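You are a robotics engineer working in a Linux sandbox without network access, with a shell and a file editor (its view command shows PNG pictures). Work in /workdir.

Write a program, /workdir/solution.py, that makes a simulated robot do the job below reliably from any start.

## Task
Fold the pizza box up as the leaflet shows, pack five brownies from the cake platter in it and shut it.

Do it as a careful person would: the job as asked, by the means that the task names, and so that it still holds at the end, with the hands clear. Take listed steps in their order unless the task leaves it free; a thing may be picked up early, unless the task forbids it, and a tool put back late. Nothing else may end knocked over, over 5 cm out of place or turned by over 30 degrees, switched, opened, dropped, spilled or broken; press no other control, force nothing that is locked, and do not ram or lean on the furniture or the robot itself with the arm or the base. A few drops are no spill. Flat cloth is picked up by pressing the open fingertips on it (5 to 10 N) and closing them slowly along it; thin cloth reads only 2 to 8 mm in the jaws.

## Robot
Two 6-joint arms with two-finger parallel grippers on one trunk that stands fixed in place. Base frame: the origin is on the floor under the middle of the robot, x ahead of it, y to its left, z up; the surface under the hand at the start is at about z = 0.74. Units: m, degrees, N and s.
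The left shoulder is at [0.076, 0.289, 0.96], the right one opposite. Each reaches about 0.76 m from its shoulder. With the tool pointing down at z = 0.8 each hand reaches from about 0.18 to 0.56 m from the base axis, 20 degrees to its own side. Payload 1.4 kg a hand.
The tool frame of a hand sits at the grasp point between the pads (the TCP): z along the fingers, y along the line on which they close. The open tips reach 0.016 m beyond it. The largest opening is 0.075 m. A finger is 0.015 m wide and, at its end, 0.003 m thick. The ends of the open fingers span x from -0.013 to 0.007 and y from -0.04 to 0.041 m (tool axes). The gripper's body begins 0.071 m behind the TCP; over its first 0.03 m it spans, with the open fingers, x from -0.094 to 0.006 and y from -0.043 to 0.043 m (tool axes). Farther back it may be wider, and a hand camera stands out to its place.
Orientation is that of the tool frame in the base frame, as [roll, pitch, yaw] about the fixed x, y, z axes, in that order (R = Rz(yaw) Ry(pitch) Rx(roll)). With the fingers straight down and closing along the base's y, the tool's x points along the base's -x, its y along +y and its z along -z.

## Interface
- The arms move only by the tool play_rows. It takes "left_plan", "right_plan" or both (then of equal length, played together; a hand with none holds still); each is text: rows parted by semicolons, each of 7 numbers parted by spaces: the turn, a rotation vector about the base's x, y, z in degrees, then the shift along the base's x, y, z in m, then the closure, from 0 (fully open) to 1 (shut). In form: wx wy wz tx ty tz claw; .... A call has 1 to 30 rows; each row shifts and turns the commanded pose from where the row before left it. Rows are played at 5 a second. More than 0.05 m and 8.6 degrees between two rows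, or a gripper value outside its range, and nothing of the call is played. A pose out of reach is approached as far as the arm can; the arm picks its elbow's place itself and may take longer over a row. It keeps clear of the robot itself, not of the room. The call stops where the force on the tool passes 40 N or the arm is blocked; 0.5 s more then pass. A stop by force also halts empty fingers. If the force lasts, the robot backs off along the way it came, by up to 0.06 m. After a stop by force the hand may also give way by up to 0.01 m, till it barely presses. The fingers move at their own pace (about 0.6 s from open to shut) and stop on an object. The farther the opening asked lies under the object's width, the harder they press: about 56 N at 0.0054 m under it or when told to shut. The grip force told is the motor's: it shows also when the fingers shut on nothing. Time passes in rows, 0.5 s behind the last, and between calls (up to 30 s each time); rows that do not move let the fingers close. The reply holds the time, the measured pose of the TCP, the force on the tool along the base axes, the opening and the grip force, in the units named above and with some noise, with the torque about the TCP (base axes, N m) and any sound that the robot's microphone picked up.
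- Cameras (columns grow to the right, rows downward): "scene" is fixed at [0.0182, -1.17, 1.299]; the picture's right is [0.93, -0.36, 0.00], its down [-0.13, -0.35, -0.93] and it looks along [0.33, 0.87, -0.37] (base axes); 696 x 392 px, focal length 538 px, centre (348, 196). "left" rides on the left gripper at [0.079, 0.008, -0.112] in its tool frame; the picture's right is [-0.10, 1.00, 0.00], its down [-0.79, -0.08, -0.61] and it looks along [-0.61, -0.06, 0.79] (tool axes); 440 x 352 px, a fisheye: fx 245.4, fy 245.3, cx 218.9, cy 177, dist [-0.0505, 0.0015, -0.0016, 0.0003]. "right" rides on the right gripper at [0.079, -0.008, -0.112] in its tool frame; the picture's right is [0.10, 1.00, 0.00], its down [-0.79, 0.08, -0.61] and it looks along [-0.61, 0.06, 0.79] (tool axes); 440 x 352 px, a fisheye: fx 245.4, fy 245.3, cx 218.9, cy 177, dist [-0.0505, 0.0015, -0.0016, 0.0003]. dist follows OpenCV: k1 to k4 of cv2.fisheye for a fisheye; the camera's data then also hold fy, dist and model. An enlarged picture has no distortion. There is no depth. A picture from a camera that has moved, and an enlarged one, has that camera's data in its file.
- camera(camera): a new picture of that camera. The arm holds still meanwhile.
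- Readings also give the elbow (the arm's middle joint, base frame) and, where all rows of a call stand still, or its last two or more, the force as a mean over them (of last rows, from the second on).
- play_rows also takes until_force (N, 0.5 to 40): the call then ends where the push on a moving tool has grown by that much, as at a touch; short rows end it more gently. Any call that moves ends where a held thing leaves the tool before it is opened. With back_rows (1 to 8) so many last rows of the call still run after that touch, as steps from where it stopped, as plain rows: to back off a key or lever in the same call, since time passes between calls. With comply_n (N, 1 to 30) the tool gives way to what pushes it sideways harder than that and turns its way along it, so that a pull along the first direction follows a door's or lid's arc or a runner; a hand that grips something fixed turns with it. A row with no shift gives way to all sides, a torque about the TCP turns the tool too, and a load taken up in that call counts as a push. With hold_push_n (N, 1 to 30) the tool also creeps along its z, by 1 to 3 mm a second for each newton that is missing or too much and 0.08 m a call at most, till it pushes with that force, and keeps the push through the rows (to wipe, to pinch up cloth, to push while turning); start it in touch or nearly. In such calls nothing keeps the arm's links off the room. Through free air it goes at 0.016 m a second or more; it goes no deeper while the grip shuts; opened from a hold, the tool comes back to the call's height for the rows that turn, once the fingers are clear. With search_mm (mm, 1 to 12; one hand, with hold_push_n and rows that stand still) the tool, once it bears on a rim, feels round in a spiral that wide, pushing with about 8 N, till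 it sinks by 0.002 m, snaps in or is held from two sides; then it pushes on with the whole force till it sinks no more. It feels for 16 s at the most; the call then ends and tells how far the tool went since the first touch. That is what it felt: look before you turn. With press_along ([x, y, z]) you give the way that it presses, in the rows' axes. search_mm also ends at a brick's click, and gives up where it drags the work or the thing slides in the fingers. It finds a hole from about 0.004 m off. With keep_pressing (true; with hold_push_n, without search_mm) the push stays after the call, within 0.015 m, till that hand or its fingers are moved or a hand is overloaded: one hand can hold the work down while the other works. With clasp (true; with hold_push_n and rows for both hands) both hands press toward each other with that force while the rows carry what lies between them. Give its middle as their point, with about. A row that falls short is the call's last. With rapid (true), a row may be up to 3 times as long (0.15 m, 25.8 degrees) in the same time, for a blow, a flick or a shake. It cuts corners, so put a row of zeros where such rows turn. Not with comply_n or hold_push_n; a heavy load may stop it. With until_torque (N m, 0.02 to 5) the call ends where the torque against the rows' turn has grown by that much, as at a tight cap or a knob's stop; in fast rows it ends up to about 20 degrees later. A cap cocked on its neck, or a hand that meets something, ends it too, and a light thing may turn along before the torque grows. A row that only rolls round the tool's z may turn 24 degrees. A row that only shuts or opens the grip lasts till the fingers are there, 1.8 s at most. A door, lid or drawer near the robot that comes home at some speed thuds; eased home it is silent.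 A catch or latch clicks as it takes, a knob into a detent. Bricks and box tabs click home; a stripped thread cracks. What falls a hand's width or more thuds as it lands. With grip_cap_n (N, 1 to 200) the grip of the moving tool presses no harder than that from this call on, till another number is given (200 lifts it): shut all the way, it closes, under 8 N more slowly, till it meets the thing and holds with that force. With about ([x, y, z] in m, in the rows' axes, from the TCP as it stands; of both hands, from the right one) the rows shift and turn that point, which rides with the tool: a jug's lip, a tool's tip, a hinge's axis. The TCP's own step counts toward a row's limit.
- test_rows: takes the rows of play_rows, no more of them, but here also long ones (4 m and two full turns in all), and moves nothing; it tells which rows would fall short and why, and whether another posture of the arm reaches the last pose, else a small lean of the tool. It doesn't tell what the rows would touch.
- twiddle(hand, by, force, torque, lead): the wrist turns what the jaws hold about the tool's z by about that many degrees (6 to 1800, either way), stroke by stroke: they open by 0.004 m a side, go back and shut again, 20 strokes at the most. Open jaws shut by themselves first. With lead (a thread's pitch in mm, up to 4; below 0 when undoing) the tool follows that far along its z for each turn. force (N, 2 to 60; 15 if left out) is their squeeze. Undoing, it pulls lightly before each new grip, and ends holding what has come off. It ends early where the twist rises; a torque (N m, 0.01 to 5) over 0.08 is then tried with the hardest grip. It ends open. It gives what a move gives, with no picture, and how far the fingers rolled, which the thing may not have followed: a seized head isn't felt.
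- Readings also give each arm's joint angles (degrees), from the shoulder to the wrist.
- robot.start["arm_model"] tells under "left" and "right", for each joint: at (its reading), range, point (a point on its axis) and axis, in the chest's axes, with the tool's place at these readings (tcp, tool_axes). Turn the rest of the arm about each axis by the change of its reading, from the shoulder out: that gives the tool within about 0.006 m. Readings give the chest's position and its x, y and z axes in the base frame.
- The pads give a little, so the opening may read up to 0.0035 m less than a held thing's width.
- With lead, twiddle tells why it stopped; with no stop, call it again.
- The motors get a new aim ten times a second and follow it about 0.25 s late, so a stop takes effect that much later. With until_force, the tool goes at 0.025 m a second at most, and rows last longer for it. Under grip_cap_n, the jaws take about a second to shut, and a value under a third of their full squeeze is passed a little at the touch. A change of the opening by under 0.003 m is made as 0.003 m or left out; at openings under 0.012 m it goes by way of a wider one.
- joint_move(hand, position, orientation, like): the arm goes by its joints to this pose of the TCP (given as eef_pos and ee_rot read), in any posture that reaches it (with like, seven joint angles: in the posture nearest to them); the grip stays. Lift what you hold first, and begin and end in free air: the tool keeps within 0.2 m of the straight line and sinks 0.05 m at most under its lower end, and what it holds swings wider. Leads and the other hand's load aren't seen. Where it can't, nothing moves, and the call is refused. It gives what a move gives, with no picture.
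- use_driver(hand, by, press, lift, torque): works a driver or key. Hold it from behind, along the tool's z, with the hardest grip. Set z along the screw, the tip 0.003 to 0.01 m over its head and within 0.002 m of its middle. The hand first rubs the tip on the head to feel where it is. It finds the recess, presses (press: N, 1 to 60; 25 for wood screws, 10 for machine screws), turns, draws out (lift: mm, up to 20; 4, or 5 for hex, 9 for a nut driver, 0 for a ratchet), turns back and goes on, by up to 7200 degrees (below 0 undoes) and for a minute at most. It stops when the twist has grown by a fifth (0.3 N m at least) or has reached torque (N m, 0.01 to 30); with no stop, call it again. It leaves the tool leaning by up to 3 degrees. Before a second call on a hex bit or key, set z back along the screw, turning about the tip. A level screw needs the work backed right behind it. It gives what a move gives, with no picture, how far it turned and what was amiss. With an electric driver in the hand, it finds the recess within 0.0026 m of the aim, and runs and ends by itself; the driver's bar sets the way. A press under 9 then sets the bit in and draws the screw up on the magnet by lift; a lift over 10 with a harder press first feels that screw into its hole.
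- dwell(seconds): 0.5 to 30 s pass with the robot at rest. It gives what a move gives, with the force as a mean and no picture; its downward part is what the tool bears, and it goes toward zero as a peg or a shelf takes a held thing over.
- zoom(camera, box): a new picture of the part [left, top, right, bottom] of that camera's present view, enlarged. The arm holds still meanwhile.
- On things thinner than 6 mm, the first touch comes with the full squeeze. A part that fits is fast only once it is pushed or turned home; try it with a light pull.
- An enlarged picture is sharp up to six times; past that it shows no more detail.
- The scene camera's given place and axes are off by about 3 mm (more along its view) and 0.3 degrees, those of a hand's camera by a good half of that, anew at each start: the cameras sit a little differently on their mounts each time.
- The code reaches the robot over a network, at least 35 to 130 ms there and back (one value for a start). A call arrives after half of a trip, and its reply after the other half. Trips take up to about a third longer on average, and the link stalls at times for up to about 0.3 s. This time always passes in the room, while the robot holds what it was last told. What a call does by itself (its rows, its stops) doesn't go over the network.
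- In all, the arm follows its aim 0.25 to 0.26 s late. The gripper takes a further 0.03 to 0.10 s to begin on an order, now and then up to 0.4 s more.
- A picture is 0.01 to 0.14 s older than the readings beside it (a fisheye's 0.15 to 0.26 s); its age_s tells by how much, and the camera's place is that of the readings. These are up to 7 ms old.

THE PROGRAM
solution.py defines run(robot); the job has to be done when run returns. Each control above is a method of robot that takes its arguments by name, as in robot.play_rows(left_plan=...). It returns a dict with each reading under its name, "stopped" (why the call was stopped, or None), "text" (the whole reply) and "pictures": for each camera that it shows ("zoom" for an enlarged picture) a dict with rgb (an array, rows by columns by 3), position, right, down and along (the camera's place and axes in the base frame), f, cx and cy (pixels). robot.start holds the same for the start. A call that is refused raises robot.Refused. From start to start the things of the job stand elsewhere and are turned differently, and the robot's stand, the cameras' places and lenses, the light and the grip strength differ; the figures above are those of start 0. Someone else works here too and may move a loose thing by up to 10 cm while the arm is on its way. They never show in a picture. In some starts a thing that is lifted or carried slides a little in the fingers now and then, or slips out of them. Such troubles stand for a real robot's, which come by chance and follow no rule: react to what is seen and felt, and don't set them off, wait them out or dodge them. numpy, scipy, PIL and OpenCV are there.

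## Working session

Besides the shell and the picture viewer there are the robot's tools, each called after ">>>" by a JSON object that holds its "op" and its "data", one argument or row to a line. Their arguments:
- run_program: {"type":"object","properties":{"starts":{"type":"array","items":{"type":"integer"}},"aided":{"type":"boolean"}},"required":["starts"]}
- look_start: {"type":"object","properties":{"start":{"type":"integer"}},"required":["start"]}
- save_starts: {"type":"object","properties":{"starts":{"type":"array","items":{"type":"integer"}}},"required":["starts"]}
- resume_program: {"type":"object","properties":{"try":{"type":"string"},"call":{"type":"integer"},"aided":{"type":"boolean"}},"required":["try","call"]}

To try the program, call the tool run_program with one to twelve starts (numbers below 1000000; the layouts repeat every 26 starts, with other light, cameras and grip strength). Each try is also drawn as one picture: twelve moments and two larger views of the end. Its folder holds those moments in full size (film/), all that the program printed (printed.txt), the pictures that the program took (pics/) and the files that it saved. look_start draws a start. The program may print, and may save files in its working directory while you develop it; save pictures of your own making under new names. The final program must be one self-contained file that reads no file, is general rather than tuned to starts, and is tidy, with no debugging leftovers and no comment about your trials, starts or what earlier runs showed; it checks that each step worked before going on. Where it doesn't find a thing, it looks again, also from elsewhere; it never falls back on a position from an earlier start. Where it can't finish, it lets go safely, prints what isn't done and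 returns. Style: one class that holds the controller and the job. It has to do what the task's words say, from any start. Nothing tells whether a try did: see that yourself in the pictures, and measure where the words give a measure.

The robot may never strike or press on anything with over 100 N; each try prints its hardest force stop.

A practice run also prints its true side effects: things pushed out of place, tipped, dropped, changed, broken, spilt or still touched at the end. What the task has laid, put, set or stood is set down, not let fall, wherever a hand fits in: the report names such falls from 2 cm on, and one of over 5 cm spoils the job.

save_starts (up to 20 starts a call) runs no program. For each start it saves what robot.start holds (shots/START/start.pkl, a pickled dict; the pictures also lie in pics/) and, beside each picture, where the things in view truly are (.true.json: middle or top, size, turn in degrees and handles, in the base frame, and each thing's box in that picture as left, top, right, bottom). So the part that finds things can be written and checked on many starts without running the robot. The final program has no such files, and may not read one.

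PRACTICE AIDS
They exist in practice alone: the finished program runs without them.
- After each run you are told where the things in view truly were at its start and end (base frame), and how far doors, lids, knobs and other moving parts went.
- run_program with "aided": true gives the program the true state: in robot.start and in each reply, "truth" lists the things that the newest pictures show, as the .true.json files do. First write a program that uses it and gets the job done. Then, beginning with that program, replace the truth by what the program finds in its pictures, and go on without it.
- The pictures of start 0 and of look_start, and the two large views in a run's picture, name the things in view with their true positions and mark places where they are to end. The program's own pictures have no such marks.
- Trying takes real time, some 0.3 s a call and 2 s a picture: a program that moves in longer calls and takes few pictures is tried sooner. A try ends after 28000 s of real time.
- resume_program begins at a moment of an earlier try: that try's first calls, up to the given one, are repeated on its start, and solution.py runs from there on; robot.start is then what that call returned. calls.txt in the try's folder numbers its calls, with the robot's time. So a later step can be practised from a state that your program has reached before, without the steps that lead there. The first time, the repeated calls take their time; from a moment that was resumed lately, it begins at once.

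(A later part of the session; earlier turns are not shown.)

```bash
cat /tmp/w5.out | tail -20; ps aux | grep -c "w5.py"; cd /workdir; ls runs | tail -5; wc -l src/*.py
```

```text
seeds to 51
4
057_start22
057_start25
057_start4
057_start6
057_start9
  352 src/a_head.py
  244 src/b_see.py
  196 src/c_move.py
  167 src/d_job.py
  207 src/e_two.py
  111 src/f_wall.py
  200 src/g_lid.py
  167 src/h_pack.py
   91 src/i_shut.py
    4 src/z_run.py
 1739 total
```

```bash
cd /workdir; cat src/e_two.py; cat /tmp/e3.py
```

```text
    # ------------------------------------------------------------ lifting a panel off the table

    INSET, CAP, CAP2, ROWS, PRESS = 0.013, 13, 7, 6, 23

    def pinch_way(self, hinge, along, tool, lean=0.0, width=None, press=0, up=0.0, squeeze=0.0):
        """The jaws are astride of a panel that lies nearly flat, with the inner fingertip on the panel's parent."""
        panel, span = PANELS[hinge], BREADTH[hinge] * cos(self.angle(hinge)) + 0.005
        inset = min(OPEN - span, self.INSET if self.angle(hinge) < 7 else OPEN)
        width = width or inset + span
        spot = panel.hinge + along * np.abs(cross(panel.outward, Z)) - inset * panel.outward + (CARD + up) * Z
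        return self.way(spot, turn(cross(panel.outward, Z), lean) @ tool, width - squeeze,
                        TIP - np.sign(tool[:, 1] @ panel.outward) * (width / 2 + 0.001) * Y,
                        -press * (Z + 0.1 * (lean > 3) * panel.outward))

    def pinch_phases(self, hinge, along, tool):
        """Waypoints to come over a flat panel, to press beside its crease, and to come away after leaning over."""
        at = partial(self.pinch_way, hinge, along, tool)
        return [[at(up=0.085), at(up=0.012)], [at(up=up) for up in (0.008, 0.004, 0)] + [at(press=press) for press in (4, 9, 14)],
                [at(35, 0.07, 7)], [at(35, OPEN, 3), at(35, OPEN, up=0.006), at(17, OPEN, up=0.03), at(0, OPEN, up=0.085)]]

    def pinch(self, choice):
        """Lift a panel's edge: catch it with the outer fingertip, and lean the hand over on the inner one."""
        hand, (above, down, ease, away), (hinge, _, tool) = choice.hand, choice.phases(), choice.phases.args
        at, rest, breadth = partial(self.pinch_way, *choice.phases.args), self.angle(hinge), BREADTH[hinge]
        cap, press = self.CAP if rest < 7 else self.CAP2, self.PRESS
        self.settle({hand: above[1:]}, 0.0025)
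        self.move({hand: down}, still=1)
        tilt = (-2.2 - np.degrees(self.in_box(hand, TIP)[1][2, 1]) * np.sign(tool[:, 1] @ PANELS[hinge].outward)) * (rest < 7)
        self.move({hand: [at(tilt / 2, press=14), at(tilt, press=15), at(tilt, press=19), at(tilt, press=press)]})
        self.move({hand: [at(tilt, above[0].width - 0.005, press, squeeze=0.013)]}, still=2, grip_cap_n=max(cap, 8))
        inset, share = self.width(hand) - breadth * cos(rest), np.arange(1, self.ROWS + 1) / self.ROWS
        height = np.minimum(breadth * sin(rest) + inset * sin(35 * share), 0.8 * breadth)
        widths = inset * cos(35 * share) + np.sqrt(breadth ** 2 - height ** 2)
        asked = np.maximum(widths - 0.008 - 0.004 * share, 0.046)
        self.move({hand: [at(lean, width, press, squeeze=width - goal) for lean, width, goal in zip(35 * share, widths, asked)]},
                  step=0.05, grip_cap_n=cap)
        self.settle({hand: ease + away}, 0.03, grip_cap_n=200)
        self.disturb(0.004, 1.5)
        self.expect(hinge, max(rest, 0) + 12, 12)
        self.look(hand)

    # ------------------------------------------------------------ the sides

    @staticmethod
    def side_choices(phases, side, pitches=(0, 12, 25)):
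        """Ways to work on a side: with either hand, somewhere along it, the tool leaning toward the hand's own side."""
        return [Choice(15 * abs(along) + 0.08 * pitch + (yaw == 90 * SIDE[hand]), hand,
                       partial(phases, side, along, turn(X, -SIDE[hand] * pitch) @ attitude(yaw)))
                for hand, along, yaw, pitch in product(HANDS, (0, 0.035, -0.035, 0.07, -0.07), (90, -90), pitches)]

    def side_way(self, side, along, tool, angle, depth, moment=0, press=2):
        """The shut jaws hold a side at an angle, their tips so far from its crease."""
        panel = PANELS[side]
        swing = turn(cross(panel.outward, Z), angle - 90)
        way = self.way(panel.hinge + along * Y + CARD / 2 * Z + depth * swing[:, 2], swing @ tool, 0, force=-press * Z)
        return way._replace(wrench=way.wrench + np.r_[NONE, moment * self.box_frame()[1] @ cross(panel.outward, Z)])

    def grip_phases(self, side, along, tool):
        """Waypoints to come astride of a side whose edge is off the table, and to shut the jaws, which stands it up."""
        panel, rest = PANELS[side], self.angle(side)
        edge, height = BREADTH[side] * cos(rest) + 0.01, np.clip(BREADTH[side] * sin(rest) - 0.019, 0.004, 0.02)

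        bear = np.interp(rest, (30, 60), (6, 0))

        def at(share, up=0.0, press=0):
            width = share * min(edge + 0.02, OPEN)
            return self.way(panel.hinge + along * Y + (0.003 + share * (edge - 0.003)) * panel.outward + (height + up) * Z,
                            turn(cross(Z, panel.outward), 4 * share) @ tool, width,
                            TIP + np.sign(tool[:, 1] @ panel.outward) * width / 2 * Y, -press * Z)

        return [[at(1, 0.09), at(1, 0.04), at(1)], [at(share, press=bear) for share in np.linspace(7 / 8, 0, 8)]
                + [self.side_way(side, along, tool, 90, height + 0.004, press=bear)]]

    def twist_side_phases(self, side, along, tool, depth=0.02):
        """Waypoints to turn a gripped side over till its ears meet the floor, and to stand it up again."""
        at = partial(self.side_way, side, along, tool, depth=depth)
        return [[at(angle, moment=np.interp(angle, (90, 125, 150), (0.1, 0.25, 0.5))) for angle in np.linspace(90, 150, 7)],
                [at(angle) for angle in (130, 110, 90)]]

    def grip_side(self, choice):
        """Take hold of a side and tell whether that worked."""
        hand, (above, shut) = choice.hand, choice.phases()
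        self.settle({hand: above[1:2]}, 0.003)
        self.move({hand: above[2:]}, step=0.02, still=1)
        self.move({hand: shut[:-1]}, grip_cap_n=30)
        self.move({hand: shut[-1:]}, still=2, grip_cap_n=200)
        self.disturb(0.006, 2)
        if self.layers(hand) == 1:
            self.aim[hand] = self.side_way(*choice.phases.args, 90, self.depth(hand))._replace(wrench=shut[-1].wrench)
            self.move({hand: [self.side_way(*choice.phases.args, 90, self.depth(hand))]})
            return True
        self.release(hand)
        self.expect(choice.phases.args[0], self.angle(choice.phases.args[0]) + 10, 12)
        return False

    def depth(self, hand):
        """How far the fingertips are over the crease of the upright side that they grip."""
        return self.in_box(hand, TIP)[0][2] - CARD / 2

    def layers(self, hand):
        """How many layers of card a hand's shut jaws hold."""
        return np.searchsorted([0.001, 0.0036, 0.009], self.width(hand))

    def twist_side(self, side, then):
        """Grip a side, turn it over so far that it springs back upright, and leave the box ready for what comes then."""
        places, effort = self.places()
        grips = [grip for grip in self.side_choices(self.grip_phases, side) if self.plan([grip])[0] > -8] or self.side_choices(self.grip_phases, side)
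        twists = [grip._replace(phases=partial(self.twist_side_phases, *grip.phases.args)) for grip in grips]
        twist = self.plan(twists, places, effort)[1]
        grip = self.arrange([grips[twists.index(twist)]._replace(cost=-8)])
        if self.grip_side(grip):
            depth = self.depth(grip.hand)
            self.take_along(grip.hand, [twist])
            over, back = twist.phases(depth=depth)
            self.move({grip.hand: over}, still=3)
            self.move({grip.hand: back}, still=1)
            self.expect(side, 80, 4)
            if self.layers(grip.hand) == 1:
                self.take_along(grip.hand, then)
            else:
                self.expect(side, 65, 18)
            self.release(grip.hand)
            for ear in EARS:
                if PANELS[ear].parent == side:
                    self.expect(ear, -15, 12)
        self.look(grip.hand)

    def fold_sides(self):
        """The side comes first whose edge is best within reach, and that lets the other one be brought there."""
        sides = SIDES[::1 if self.table_edge < 0.205 else -1]
        pinches = [self.side_choices(self.pinch_phases, side, (0,)) for side in sides]
        for side, choices, then in zip(sides, pinches, (pinches[1], self.wall_choices())):
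            for _ in range(9):
                if self.angle(side) < 27:
                    self.pinch(self.arrange(choices))
                elif self.angle(side) < 71:
                    self.twist_side(side, then)
            if self.angle(side) < 66:
                raise GiveUp('the %s does not stay up' % side)

    # ------------------------------------------------------------ the ears

    def posed(self, name, angles):
        """Rotation and shift that take a panel from the flat blank into the box frame, with some hinges at these angles."""
        folds = self.state[FOLDS].copy()
        folds[[HINGES.index(hinge) for hinge in angles]] = np.radians(list(angles.values()))
        return (part[NAMES.index(name)] for part in fold_blank(folds))

    def behind(self, ear, angle, tool, lever, off, push):
        """The waypoint at which the shut fingers touch the back of an ear, so far from its crease."""
        panel, (rotation, shift) = PANELS[ear], self.posed(ear, {ear: angle})
        tip, back = rotation @ (panel.hinge + lever * panel.outward) + shift, -rotation[:, 2]
        tip[2] = max(tip[2] + np.interp(angle, (-10, 30), (0.008, 0)), 0.02)
        normals, distances = finger_faces(0)
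        edge = (RIM_POINT[RIM_PANEL == NAMES.index(ear)] @ rotation.T + shift - tip) @ tool + TIP
        rates = normals @ (back @ tool)
        crossings = (edge @ normals.T - distances) / np.where(np.abs(rates) < 1e-6, 1e-6, rates)
        enter, leave = np.where(rates > -1e-6, crossings, -1).max(1), np.where(rates > -1e-6, 1, crossings).min(1)
        clear = max([np.abs(back @ tool) @ vec(0.008, 0.003, 0), *leave[leave > enter]])
        return self.way(tip + (clear + CARD / 2 + off) * back, tool, 0, force=-push * back)

    def ear_phases(self, ear, pitch):
        """Waypoints to come down behind an ear, to push it right over, and to let it spring back."""
        start, sense = self.angle(ear), np.sign(PANELS[ear].hinge[:2]).prod()

        def at(angle, off=0.0, push=0.0):
            yaw = np.interp(angle, (-25, 5, 30, 150), (0, -25, -25, 5) if 'near' in ear else (0, 0, 0, 25))
            lever = min(np.interp(angle, (70, 130), (0.054, 0.049)), np.interp(angle - start, (-4, 0, 25), (0.026, 0.042, 0.054)))
            return self.behind(ear, angle, turn(Y, -pitch) @ attitude(sense * yaw), lever, off, push)

        down = at(start - np.clip(2 * self.doubt(ear), 4, 20), 0.009)
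        return [[lifted(down, 0.08), lifted(down, 0.04), down],
                [at(angle, push=np.interp(angle - start, (0, 30, 190), (0.3, 0.9, 1.9))) for angle in np.linspace(start, 164, 13)],
                [at(140, 0.003), at(115, 0.006), at(95, 0.009), lifted(at(95, 0.009), 0.08)]]

    def fold_ear(self, ear):
        """Push an ear in with one hand, while the other holds the box down."""
        hand = 'left' if 'front' in ear else 'right'
        if hand in self.bracing:
            self.let_go()
        choices = [Choice(0.15 * pitch, hand, partial(self.ear_phases, ear, pitch)) for pitch in (0, 12, 24)]
        above, over, back = self.arrange(choices, braced=True).phases()
        self.settle({hand: above[1:2]}, 0.004)
        self.move({hand: above[2:] + over}, step=0.025, still=2)
        self.settle({hand: back}, 0.03)
        self.disturb(0.003, 1)
        self.expect(ear, 80, 20)
        self.look(hand)

    def fold_ears(self):
        for ear in EARS * 3:
            if self.angle(ear) < 65:
                self.fold_ear(ear)
        if min(map(self.angle, EARS)) < 55:
            raise GiveUp('an ear does not stay folded in')

    def inspect(self, guesses):
        """Look at the whole box from above, and measure the hinges that have a guess (angle, spread) anew."""
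        self.let_go()
        self.glide('left', self.way(vec(0, 0.13, 0.15), attitude(-80), OPEN))
        for hinge, guess in guesses.items():
            self.expect(hinge, *guess)
        self.look('left')
        for hinge in guesses:
            if self.doubt(hinge) > 5:
                self.expect(hinge, self.angle(hinge), 4.5)
class Exp(Dev):
    def pinch(s, choice):
        if not hasattr(s, 'rng'): s.rng = np.random.default_rng(START + 5)
        r, hinge = s.rng, choice.phases.args[0]; T = lambda: s.robot.ang.get(hinge, 0) + (s.robot.ang.get('wall top', 0) if 'wall' in hinge else 0)
        s.INSET, s.CAP, s.CAP2, s.ROWS = r.choice([.009, .013, .017]), int(r.choice([10, 14, 20])), int(r.choice([5, 8, 12])), int(r.choice([5, 9])); a, e = T(), s.angle(hinge)
        super().pinch(choice); s.say('PINCH', short(hinge), choice.hand[0], 'from %.0f est %.0f inset %.0f cap %d rows %d to %.0f est %.0f' % (a, e, s.INSET * 1e3, s.CAP if e < 7 else s.CAP2, s.ROWS, T(), s.angle(hinge)))
    def grip_side(s, choice):
        a = s.robot.ang.get(choice.phases.args[0], 0); ok = super().grip_side(choice); s.say('GRIP', short(choice.phases.args[0]), 'from %.0f' % a, ok, 'w%.1f' % (s.width(choice.hand) * 1e3)); return ok
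    def fold_sides(self):
        sides = SIDES[::1 if self.table_edge < 0.205 else -1]
        pinches = [self.side_choices(self.pinch_phases, side, (0,)) for side in sides]
        for side, choices, then in zip(sides, pinches, (pinches[1], self.wall_choices())):
            least = 17
            for _ in range(6):
                if self.angle(side) < least:
                    self.pinch(self.arrange(choices))
                elif self.angle(side) < 66:
                    self.twist_side(side, then); least = 27
            if self.angle(side) < 60:
                raise GiveUp('the %s does not stay up' % side)
def run(robot): main(robot, lambda j: j.go(3), cls=Exp)
```

>>> {"op": "run_program", "data": {
  "starts": [0,4,25,13,9,15,2,14,22,6,1,20],
  "aided": true
}}

```text
start 0: the program ran to its end; ended at 196 s after 102 calls; force stops 0; side effects: none; picture: runs/058_start0/film.png
truly, at the start (base frame, m): pizza box middle [0.428, -0.04, 0.741], turned -177.0 degrees; brownie middle [0.615, -0.2, 0.757], turned -87.0 degrees; pizza box inside top [0.428, -0.041, 0.743], turned -177.0 degrees; brownie middle [0.616, -0.122, 0.757], turned -88.0 degrees; brownie middle [0.614, 0.033, 0.757], turned -92.0 degrees; brownie middle [0.616, 0.11, 0.757], turned -87.0 degrees; brownie middle [0.615, -0.045, 0.757], turned -91.0 degrees; pizza box right front ear middle [0.299, 0.081, 0.741], turned to -0.0 degrees (shut 90.0, open 0.0); pizza box right back ear middle [0.313, -0.173, 0.741], turned to 0.0 degrees (shut 90.0, open 0.0); pizza box right lid wing middle [0.33, -0.298, 0.741], turned to 0.0 degrees (shut 90.0, open 0.0); pizza box back wall middle [0.435, -0.167, 0.741], turned to -0.0 degrees (shut 90.0, open 0.0); pizza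 box front wall middle [0.421, 0.088, 0.741], turned to -0.0 degrees (shut 90.0, open 0.0); pizza box wall top middle [0.42, 0.116, 0.741], turned to -0.0 degrees (shut 90.0, open 0.0); pizza box inner wall middle [0.418, 0.145, 0.741], turned to 0.0 degrees (shut 90.0, open 0.0); pizza box lid middle [0.441, -0.289, 0.741], turned to 0.0 degrees (shut 90.0, open 0.0); pizza box right side middle [0.306, -0.046, 0.741], turned to 0.0 degrees (shut 90.0, open 0.0)
truly, at the end (base frame, m): pizza box middle [0.373, -0.014, 0.742], turned -178.0 degrees; brownie middle [0.617, -0.2, 0.757], turned -87.0 degrees; pizza box inside top [0.373, -0.016, 0.743], turned -178.0 degrees; brownie middle [0.618, -0.122, 0.757], turned -88.0 degrees; brownie middle [0.615, 0.032, 0.757], turned -92.0 degrees; brownie middle [0.616, 0.11, 0.757], turned -87.0 degrees; brownie middle [0.616, -0.045, 0.757], turned -91.0 degrees; pizza box inner wall middle [0.366, 0.17, 0.745], turned to 7.3 degrees (shut 90.0, open 0.0); pizza box wall top middle [0.367, 0.142, 0.742], turned to 0.7 degrees (shut 90.0, open 0.0); pizza box front wall middle [0.368, 0.113, 0.742], turned to -0.1 degrees (shut 90.0, open 0.0); pizza box right front ear middle [0.264, 0.109, 0.766], turned to -4.0 degrees (shut 90.0, open 0.0); pizza box left back ear middle [0.483, -0.136, 0.766], turned to -4.7 degrees (shut 90.0, open 0.0); pizza box left front ear middle [0.473, 0.117, 0.766], turned to -4.6 degrees (shut 90.0, open 0.0); pizza box left side middle [0.476, -0.01, 0.766], turned to 76.6 degrees (shut 90.0, open 0.0); pizza box back wall middle [0.378, -0.141, 0.741], turned to 0.0 degrees (shut 90.0, open 0.0); pizza box right side middle [0.271, -0.018, 0.766], turned to 75.8 degrees (shut 90.0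, open 0.0)
truly, parts that move: pizza box right front ear turns from 90 (shut) to 0 (open) degrees: -0 at the start, -14.2 to -0 on the way, -4 at the end; pizza box right back ear turns from 90 (shut) to 0 (open) degrees: 0 at the start, -14.3 to 0 on the way, -4.1 at the end; pizza box right lid wing turns from 90 (shut) to 0 (open) degrees: 0 at the start, 0 to 0 on the way, 0 at the end; pizza box back wall turns from 90 (shut) to 0 (open) degrees: -0 at the start, -0 to 0.4 on the way, 0 at the end; pizza box front wall turns from 90 (shut) to 0 (open) degrees: -0 at the start, -0.1 to 0.2 on the way, -0.1 at the end; pizza box wall top turns from 90 (shut) to 0 (open) degrees: -0 at the start, -0 to 12.6 on the way, 0.7 at the end; pizza box inner wall turns from 90 (shut) to 0 (open) degrees: 0 at the start, -0.4 to 27.2 on the way, 7.3 at the end; pizza box lid turns from 90 (shut) to 0 (open) degrees: 0 at the start, -0.1 to 0 on the way, -0 at the end
stage1 #14 t24; stage2 #78 t151; stage3 #102 t195; MARK end #102 t195 nFE=-4 nBE=-4 IW=7 nS=76 fFE=-5 fS=77 fBE=-5;

start 4: the program ran to its end; ended at 284 s after 150 calls; force stops 0; side effects: none; picture: runs/058_start4/film.png
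truly, at the start (base frame, m): pizza box middle [0.474, 0.182, 0.741], turned 177.0 degrees; brownie middle [0.665, -0.1, 0.757], turned -87.0 degrees; pizza box inside top [0.474, 0.181, 0.743], turned 177.0 degrees; brownie middle [0.666, -0.022, 0.757], turned -88.0 degrees; brownie middle [0.665, 0.055, 0.757], turned -91.0 degrees; brownie middle [0.664, 0.133, 0.757], turned -92.0 degrees; brownie middle [0.666, 0.21, 0.757], turned -87.0 degrees; pizza box right side middle [0.352, 0.188, 0.741], turned to 0.0 degrees (shut 90.0, open 0.0); pizza box right back ear middle [0.346, 0.062, 0.741], turned to 0.0 degrees (shut 90.0, open 0.0); pizza box right front ear middle [0.359, 0.316, 0.741], turned to -0.0 degrees (shut 90.0, open 0.0); pizza box back wall middle [0.468, 0.055, 0.741], turned to -0.0 degrees (shut 90.0, open 0.0); pizza box front wall middle [0.48, 0.309, 0.741], turned to -0.0 degrees (shut 90.0, open 0.0); pizza box right lid wing middle [0.35, -0.065, 0.741], turned to 0.0 degrees (shut 90.0, open 0.0); pizza box wall top middle [0.482, 0.338, 0.741], turned to -0.0 degrees (shut 90.0, open 0.0); pizza box inner wall middle [0.483, 0.367, 0.741], turned to 0.0 degrees (shut 90.0, open 0.0); pizza box lid flap middle [0.456, -0.184, 0.741], turned to 0.0 degrees (shut 90.0, open 0.0)
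truly, at the end (base frame, m): pizza box middle [0.383, -0.019, 0.742], turned -178.0 degrees; brownie middle [0.665, -0.1, 0.757], turned -88.0 degrees; pizza box inside top [0.383, -0.021, 0.743], turned -178.0 degrees; brownie middle [0.668, -0.022, 0.757], turned -89.0 degrees; brownie middle [0.667, 0.055, 0.757], turned -92.0 degrees; brownie middle [0.667, 0.133, 0.757], turned -93.0 degrees; brownie middle [0.67, 0.21, 0.757], turned -88.0 degrees; pizza box inner wall middle [0.379, 0.163, 0.753], turned to 27.5 degrees (shut 90.0, open 0.0); pizza box wall top middle [0.379, 0.137, 0.742], turned to 0.2 degrees (shut 90.0, open 0.0); pizza box front wall middle [0.38, 0.108, 0.742], turned to -0.0 degrees (shut 90.0, open 0.0); pizza box right front ear middle [0.277, 0.106, 0.766], turned to -6.0 degrees (shut 90.0, open 0.0); pizza box left back ear middle [0.491, -0.143, 0.766], turned to -3.0 degrees (shut 90.0, open 0.0); pizza box left front ear middle [0.484, 0.111, 0.766], turned to -2.9 degrees (shut 90.0, open 0.0); pizza box left side middle [0.486, -0.016, 0.766], turned to 75.9 degrees (shut 90.0, open 0.0); pizza box back wall middle [0.387, -0.146, 0.742], turned to -0.0 degrees (shut 90.0, open 0.0); pizza box right side middle [0.283, -0.022, 0.767], turned to 81.2 degrees (shut 90.0, open 0.0)
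truly, parts that move: pizza box right side turns from 90 (shut) to 0 (open) degrees: 0 at the start, 0 to 144 on the way, 81.2 at the end; pizza box right back ear turns from 90 (shut) to 0 (open) degrees: 0 at the start, -21.1 to 0 on the way, -6 at the end; pizza box right front ear turns from 90 (shut) to 0 (open) degrees: -0 at the start, -21.1 to -0 on the way, -6 at the end; pizza box back wall turns from 90 (shut) to 0 (open) degrees: -0 at the start, -2.4 to 2.3 on the way, -0 at the end; pizza box front wall turns from 90 (shut) to 0 (open) degrees: -0 at the start, -0.1 to 0.7 on the way, -0 at the end; pizza box right lid wing turns from 90 (shut) to 0 (open) degrees: 0 at the start, -0.1 to 0 on the way, 0 at the end; pizza box wall top turns from 90 (shut) to 0 (open) degrees: -0 at the start, -0.1 to 13.7 on the way, 0.2 at the end; pizza box inner wall turns from 90 (shut) to 0 (open) degrees: 0 at the start, -0.5 to 62.2 on the way, 27.5 at the end
stage1 #14 t23; stage2 #102 t196; stage3 #150 t284; MARK end #150 t284 nS=81 nBE=-6 nFE=-6 IW=28 fBE=-3 fS=76 fFE=-3;

start 25: the program ran to its end; ended at 191 s after 102 calls; force stops 0; side effects: bake box is still touched; picture: runs/058_start25/film.png
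truly, at the start (base frame, m): pizza box middle [0.44, -0.189, 0.741], turned -170.0 degrees; brownie middle [0.666, -0.222, 0.757], turned -88.0 degrees; pizza box inside top [0.44, -0.19, 0.743], turned -170.0 degrees; brownie middle [0.665, -0.3, 0.757], turned -87.0 degrees; brownie middle [0.665, -0.145, 0.757], turned -91.0 degrees; brownie middle [0.666, 0.01, 0.757], turned -87.0 degrees; brownie middle [0.664, -0.067, 0.757], turned -92.0 degrees; pizza box right side middle [0.32, -0.211, 0.741], turned to 0.0 degrees (shut 90.0, open 0.0); pizza box right back ear middle [0.343, -0.335, 0.741], turned to 0.0 degrees (shut 90.0, open 0.0); pizza box right front ear middle [0.297, -0.085, 0.741], turned to -0.0 degrees (shut 90.0, open 0.0); pizza box back wall middle [0.463, -0.314, 0.741], turned to -0.0 degrees (shut 90.0, open 0.0); pizza box front wall middle [0.417, -0.063, 0.741], turned to -0.0 degrees (shut 90.0, open 0.0); pizza box right lid wing middle [0.375, -0.457, 0.741], turned to 0.0 degrees (shut 90.0, open 0.0); pizza box wall top middle [0.412, -0.035, 0.741], turned to -0.0 degrees (shut 90.0, open 0.0); pizza box lid middle [0.485, -0.434, 0.741], turned to 0.0 degrees (shut 90.0, open 0.0); pizza box inner wall middle [0.407, -0.007, 0.741], turned to 0.0 degrees (shut 90.0, open 0.0)
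truly, at the end (base frame, m): pizza box middle [0.224, -0.028, 0.098], turned -21.0 degrees; brownie middle [0.666, -0.222, 0.757], turned -88.0 degrees; pizza box inside top [0.223, -0.03, 0.096], turned -21.0 degrees; brownie middle [0.665, -0.3, 0.757], turned -87.0 degrees; brownie middle [0.665, -0.145, 0.757], turned -91.0 degrees; brownie middle [0.666, 0.01, 0.757], turned -87.0 degrees; brownie middle [0.664, -0.067, 0.757], turned -92.0 degrees; cake platter middle [0.665, -0.145, 0.743], turned -90.0 degrees; pizza box leaflet middle [0.798, -0.095, 0.873], turned -90.0 degrees
truly, parts that move: pizza box right side turns from 90 (shut) to 0 (open) degrees: 0 at the start, 0 to 143.4 on the way, 76 at the end; pizza box right back ear turns from 90 (shut) to 0 (open) degrees: 0 at the start, -13.3 to 0 on the way, -3 at the end; pizza box right front ear turns from 90 (shut) to 0 (open) degrees: -0 at the start, -13.2 to -0 on the way, -2.9 at the end; pizza box back wall turns from 90 (shut) to 0 (open) degrees: -0 at the start, -2 to 0.8 on the way, -0 at the end; pizza box front wall turns from 90 (shut) to 0 (open) degrees: -0 at the start, -0 to 1.7 on the way, 0 at the end; pizza box right lid wing turns from 90 (shut) to 0 (open) degrees: 0 at the start, 0 to 0 on the way, 0 at the end; pizza box wall top turns from 90 (shut) to 0 (open) degrees: -0 at the start, -0 to -0 on the way, -0 at the end; pizza box lid turns from 90 (shut) to 0 (open) degrees: 0 at the start, -0.1 to 0 on the way, -0 at the end
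stage1 #14 t23; GIVEUP the box is not to be seen
MARK end #102 t190 nS=76 nBE=-3 nFE=-3 fS=9;

start 13: the program ran to its end; ended at 280 s after 155 calls; force stops 0; side effects: none; picture: runs/058_start13/film.png
truly, at the start (base frame, m): pizza box middle [0.476, -0.11, 0.741], turned 174.0 degrees; brownie middle [0.716, -0.172, 0.757], turned -88.0 degrees; pizza box inside top [0.475, -0.112, 0.743], turned 174.0 degrees; brownie middle [0.714, -0.017, 0.757], turned -92.0 degrees; brownie middle [0.715, -0.25, 0.757], turned -87.0 degrees; brownie middle [0.716, 0.06, 0.757], turned -87.0 degrees; brownie middle [0.715, -0.095, 0.757], turned -91.0 degrees; pizza box right back ear middle [0.342, -0.224, 0.741], turned to 0.0 degrees (shut 90.0, open 0.0); pizza box right side middle [0.354, -0.098, 0.741], turned to 0.0 degrees (shut 90.0, open 0.0); pizza box right lid wing middle [0.339, -0.351, 0.741], turned to 0.0 degrees (shut 90.0, open 0.0); pizza box back wall middle [0.463, -0.237, 0.741], turned to -0.0 degrees (shut 90.0, open 0.0); pizza box right front ear middle [0.367, 0.029, 0.741], turned to -0.0 degrees (shut 90.0, open 0.0); pizza box lid middle [0.451, -0.358, 0.741], turned to 0.0 degrees (shut 90.0, open 0.0); pizza box inner wall middle [0.494, 0.074, 0.741], turned to 0.0 degrees (shut 90.0, open 0.0); pizza box wall top middle [0.491, 0.045, 0.741], turned to -0.0 degrees (shut 90.0, open 0.0); pizza box front wall middle [0.488, 0.017, 0.741], turned to -0.0 degrees (shut 90.0, open 0.0)
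truly, at the end (base frame, m): pizza box middle [0.381, -0.005, 0.742], turned 179.0 degrees; brownie middle [0.716, -0.172, 0.757], turned -88.0 degrees; pizza box inside top [0.381, -0.006, 0.743], turned 179.0 degrees; brownie middle [0.714, -0.017, 0.757], turned -92.0 degrees; brownie middle [0.715, -0.25, 0.757], turned -87.0 degrees; brownie middle [0.716, 0.06, 0.757], turned -87.0 degrees; brownie middle [0.715, -0.095, 0.757], turned -91.0 degrees; pizza box inner wall middle [0.385, 0.178, 0.751], turned to 16.5 degrees (shut 90.0, open 0.0); pizza box wall top middle [0.384, 0.151, 0.742], turned to 4.4 degrees (shut 90.0, open 0.0); pizza box front wall middle [0.384, 0.122, 0.742], turned to -0.0 degrees (shut 90.0, open 0.0); pizza box right front ear middle [0.279, 0.125, 0.766], turned to -2.4 degrees (shut 90.0, open 0.0); pizza box left front ear middle [0.487, 0.12, 0.766], turned to -1.7 degrees (shut 90.0, open 0.0); pizza box right side middle [0.278, -0.003, 0.766], turned to 75.1 degrees (shut 90.0, open 0.0); pizza box left side middle [0.483, -0.007, 0.766], turned to 76.0 degrees (shut 90.0, open 0.0); pizza box lid flap middle [0.373, -0.371, 0.742], turned to 0.0 degrees (shut 90.0, open 0.0); pizza box right lid wing middle [0.263, -0.255, 0.742], turned to 0.0 degrees (shut 90.0, open 0.0)
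truly, parts that move: pizza box right back ear turns from 90 (shut) to 0 (open) degrees: 0 at the start, -13.1 to 0 on the way, -2.5 at the end; pizza box right side turns from 90 (shut) to 0 (open) degrees: 0 at the start, 0 to 143.3 on the way, 75.1 at the end; pizza box right lid wing turns from 90 (shut) to 0 (open) degrees: 0 at the start, 0 to 0 on the way, 0 at the end; pizza box back wall turns from 90 (shut) to 0 (open) degrees: -0 at the start, -1.1 to 1 on the way, -0 at the end; pizza box right front ear turns from 90 (shut) to 0 (open) degrees: -0 at the start, -13 to -0 on the way, -2.4 at the end; pizza box lid turns from 90 (shut) to 0 (open) degrees: 0 at the start, 0 to 0 on the way, 0 at the end; pizza box inner wall turns from 90 (shut) to 0 (open) degrees: 0 at the start, 0 to 43.6 on the way, 16.5 at the end; pizza box wall top turns from 90 (shut) to 0 (open) degrees: -0 at the start, -0 to 18 on the way, 4.4 at the end
stage1 #14 t23; stage2 #123 t221; stage3 #155 t280; MARK end #155 t280 nBE=-2 nS=75 nFE=-2 IW=16 WT=4 fFE=-2 fBE=-2 fS=76;

start 9: the program ran to its end; ended at 262 s after 136 calls; force stops 1, the hardest at 40 N; side effects: none; picture: runs/058_start9/film.png
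truly, at the start (base frame, m): pizza box middle [0.357, 0.06, 0.741], turned -178.0 degrees; brownie middle [0.565, 0.055, 0.757], turned -91.0 degrees; pizza box inside top [0.357, 0.059, 0.743], turned -178.0 degrees; brownie middle [0.564, 0.133, 0.757], turned -92.0 degrees; brownie middle [0.565, -0.1, 0.757], turned -87.0 degrees; brownie middle [0.566, -0.022, 0.757], turned -88.0 degrees; brownie middle [0.566, 0.21, 0.757], turned -87.0 degrees; pizza box right back ear middle [0.24, -0.071, 0.741], turned to 0.0 degrees (shut 90.0, open 0.0); pizza box back wall middle [0.362, -0.067, 0.741], turned to -0.0 degrees (shut 90.0, open 0.0); pizza box right side middle [0.235, 0.055, 0.741], turned to 0.0 degrees (shut 90.0, open 0.0); pizza box right lid wing middle [0.255, -0.197, 0.741], turned to 0.0 degrees (shut 90.0, open 0.0); pizza box right front ear middle [0.23, 0.183, 0.741], turned to -0.0 degrees (shut 90.0, open 0.0); pizza box front wall middle [0.352, 0.187, 0.741], turned to -0.0 degrees (shut 90.0, open 0.0); pizza box wall top middle [0.351, 0.216, 0.741], turned to -0.0 degrees (shut 90.0, open 0.0); pizza box lid middle [0.367, -0.189, 0.741], turned to 0.0 degrees (shut 90.0, open 0.0); pizza box inner wall middle [0.349, 0.245, 0.741], turned to 0.0 degrees (shut 90.0, open 0.0)
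truly, at the end (base frame, m): pizza box middle [0.368, -0.013, 0.742], turned 179.0 degrees; brownie middle [0.565, 0.055, 0.757], turned -91.0 degrees; pizza box inside top [0.368, -0.015, 0.743], turned 179.0 degrees; brownie middle [0.564, 0.133, 0.757], turned -92.0 degrees; brownie middle [0.565, -0.1, 0.757], turned -87.0 degrees; brownie middle [0.566, -0.022, 0.757], turned -88.0 degrees; brownie middle [0.566, 0.21, 0.757], turned -87.0 degrees; pizza box inner wall middle [0.37, 0.169, 0.752], turned to 18.8 degrees (shut 90.0, open 0.0); pizza box wall top middle [0.37, 0.143, 0.742], turned to 4.0 degrees (shut 90.0, open 0.0); pizza box front wall middle [0.369, 0.114, 0.742], turned to -0.0 degrees (shut 90.0, open 0.0); pizza box right front ear middle [0.265, 0.115, 0.766], turned to -2.5 degrees (shut 90.0, open 0.0); pizza box left front ear middle [0.475, 0.113, 0.766], turned to -5.1 degrees (shut 90.0, open 0.0); pizza box right side middle [0.265, -0.012, 0.766], turned to 76.0 degrees (shut 90.0, open 0.0); pizza box left side middle [0.471, -0.015, 0.766], turned to 75.8 degrees (shut 90.0, open 0.0); pizza box lid flap middle [0.363, -0.38, 0.742], turned to 0.0 degrees (shut 90.0, open 0.0); cake platter middle [0.565, 0.055, 0.743], turned -90.0 degrees
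truly, parts that move: pizza box right back ear turns from 90 (shut) to 0 (open) degrees: 0 at the start, -12.9 to 0 on the way, -2.6 at the end; pizza box back wall turns from 90 (shut) to 0 (open) degrees: -0 at the start, -1.1 to 0.8 on the way, -0 at the end; pizza box right side turns from 90 (shut) to 0 (open) degrees: 0 at the start, 0 to 143.4 on the way, 76 at the end; pizza box right lid wing turns from 90 (shut) to 0 (open) degrees: 0 at the start, 0 to 0.8 on the way, 0.8 at the end; pizza box right front ear turns from 90 (shut) to 0 (open) degrees: -0 at the start, -12.8 to 0.9 on the way, -2.5 at the end; pizza box front wall turns from 90 (shut) to 0 (open) degrees: -0 at the start, -0.6 to 1 on the way, -0 at the end; pizza box wall top turns from 90 (shut) to 0 (open) degrees: -0 at the start, -0 to 14.9 on the way, 4 at the end; pizza box lid turns from 90 (shut) to 0 (open) degrees: 0 at the start, -0.1 to 0.1 on the way, -0 at the end
stage1 #14 t25; stage2 #104 t198; stage3 #136 t262; MARK end #136 t262 nBE=-3 nS=76 nFE=-2 WT=4 IW=19 fFE=-5 fS=76 fBE=-5;

start 15: the program ran to its end; ended at 263 s after 142 calls; force stops 0; side effects: none; picture: runs/058_start15/film.png
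truly, at the start (base frame, m): pizza box middle [0.395, 0.103, 0.741], turned 157.0 degrees; brownie middle [0.615, 0.005, 0.757], turned -91.0 degrees; pizza box inside top [0.394, 0.101, 0.743], turned 157.0 degrees; brownie middle [0.616, 0.16, 0.757], turned -87.0 degrees; brownie middle [0.614, 0.083, 0.757], turned -92.0 degrees; brownie middle [0.616, -0.072, 0.757], turned -88.0 degrees; brownie middle [0.615, -0.15, 0.757], turned -87.0 degrees; pizza box right side middle [0.282, 0.15, 0.741], turned to 0.0 degrees (shut 90.0, open 0.0); pizza box right front ear middle [0.331, 0.268, 0.741], turned to -0.0 degrees (shut 90.0, open 0.0); pizza box right back ear middle [0.233, 0.033, 0.741], turned to 0.0 degrees (shut 90.0, open 0.0); pizza box front wall middle [0.443, 0.221, 0.741], turned to -0.0 degrees (shut 90.0, open 0.0); pizza box back wall middle [0.346, -0.015, 0.741], turned to -0.0 degrees (shut 90.0, open 0.0); pizza box wall top middle [0.454, 0.247, 0.741], turned to -0.0 degrees (shut 90.0, open 0.0); pizza box inner wall middle [0.465, 0.274, 0.741], turned to 0.0 degrees (shut 90.0, open 0.0); pizza box lid flap middle [0.254, -0.236, 0.741], turned to 0.0 degrees (shut 90.0, open 0.0); pizza box left side middle [0.508, 0.056, 0.741], turned to 0.0 degrees (shut 90.0, open 0.0)
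truly, at the end (base frame, m): pizza box middle [0.373, -0.001, 0.742], turned 179.0 degrees; brownie middle [0.615, 0.005, 0.757], turned -91.0 degrees; pizza box inside top [0.373, -0.003, 0.743], turned 179.0 degrees; brownie middle [0.616, 0.16, 0.757], turned -87.0 degrees; brownie middle [0.614, 0.083, 0.757], turned -92.0 degrees; brownie middle [0.616, -0.072, 0.757], turned -88.0 degrees; brownie middle [0.615, -0.15, 0.757], turned -87.0 degrees; pizza box inner wall middle [0.376, 0.181, 0.751], turned to 18.8 degrees (shut 90.0, open 0.0); pizza box wall top middle [0.376, 0.155, 0.742], turned to 2.7 degrees (shut 90.0, open 0.0); pizza box front wall middle [0.375, 0.126, 0.742], turned to -0.1 degrees (shut 90.0, open 0.0); pizza box right front ear middle [0.271, 0.128, 0.766], turned to -3.6 degrees (shut 90.0, open 0.0); pizza box right back ear middle [0.266, -0.126, 0.766], turned to -3.8 degrees (shut 90.0, open 0.0); pizza box left front ear middle [0.48, 0.124, 0.766], turned to -3.9 degrees (shut 90.0, open 0.0); pizza box right side middle [0.27, 0.0, 0.766], turned to 75.7 degrees (shut 90.0, open 0.0); pizza box back wall middle [0.371, -0.129, 0.742], turned to 0.0 degrees (shut 90.0, open 0.0); pizza box right lid wing middle [0.256, -0.252, 0.742], turned to 0.7 degrees (shut 90.0, open 0.0)
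truly, parts that move: pizza box right side turns from 90 (shut) to 0 (open) degrees: 0 at the start, 0 to 143.8 on the way, 75.7 at the end; pizza box right front ear turns from 90 (shut) to 0 (open) degrees: -0 at the start, -13.6 to -0 on the way, -3.6 at the end; pizza box right back ear turns from 90 (shut) to 0 (open) degrees: 0 at the start, -13.7 to 0 on the way, -3.8 at the end; pizza box front wall turns from 90 (shut) to 0 (open) degrees: -0 at the start, -0.1 to 0.8 on the way, -0.1 at the end; pizza box back wall turns from 90 (shut) to 0 (open) degrees: -0 at the start, -1.2 to 0.6 on the way, 0 at the end; pizza box wall top turns from 90 (shut) to 0 (open) degrees: -0 at the start, -0 to 16.2 on the way, 2.7 at the end; pizza box inner wall turns from 90 (shut) to 0 (open) degrees: 0 at the start, 0 to 47.2 on the way, 18.8 at the end; pizza box lid flap turns from 90 (shut) to 0 (open) degrees: 0 at the start, 0 to 0 on the way, 0 at the end
stage1 #14 t24; stage2 #111 t200; stage3 #142 t263; MARK end #142 t263 nS=76 nFE=-4 nBE=-4 WT=3 IW=19 fS=76 fBE=-4 fFE=-4;

start 2: the program ran to its end; ended at 264 s after 143 calls; force stops 2, the hardest at 46 N; side effects: none; picture: runs/058_start2/film.png
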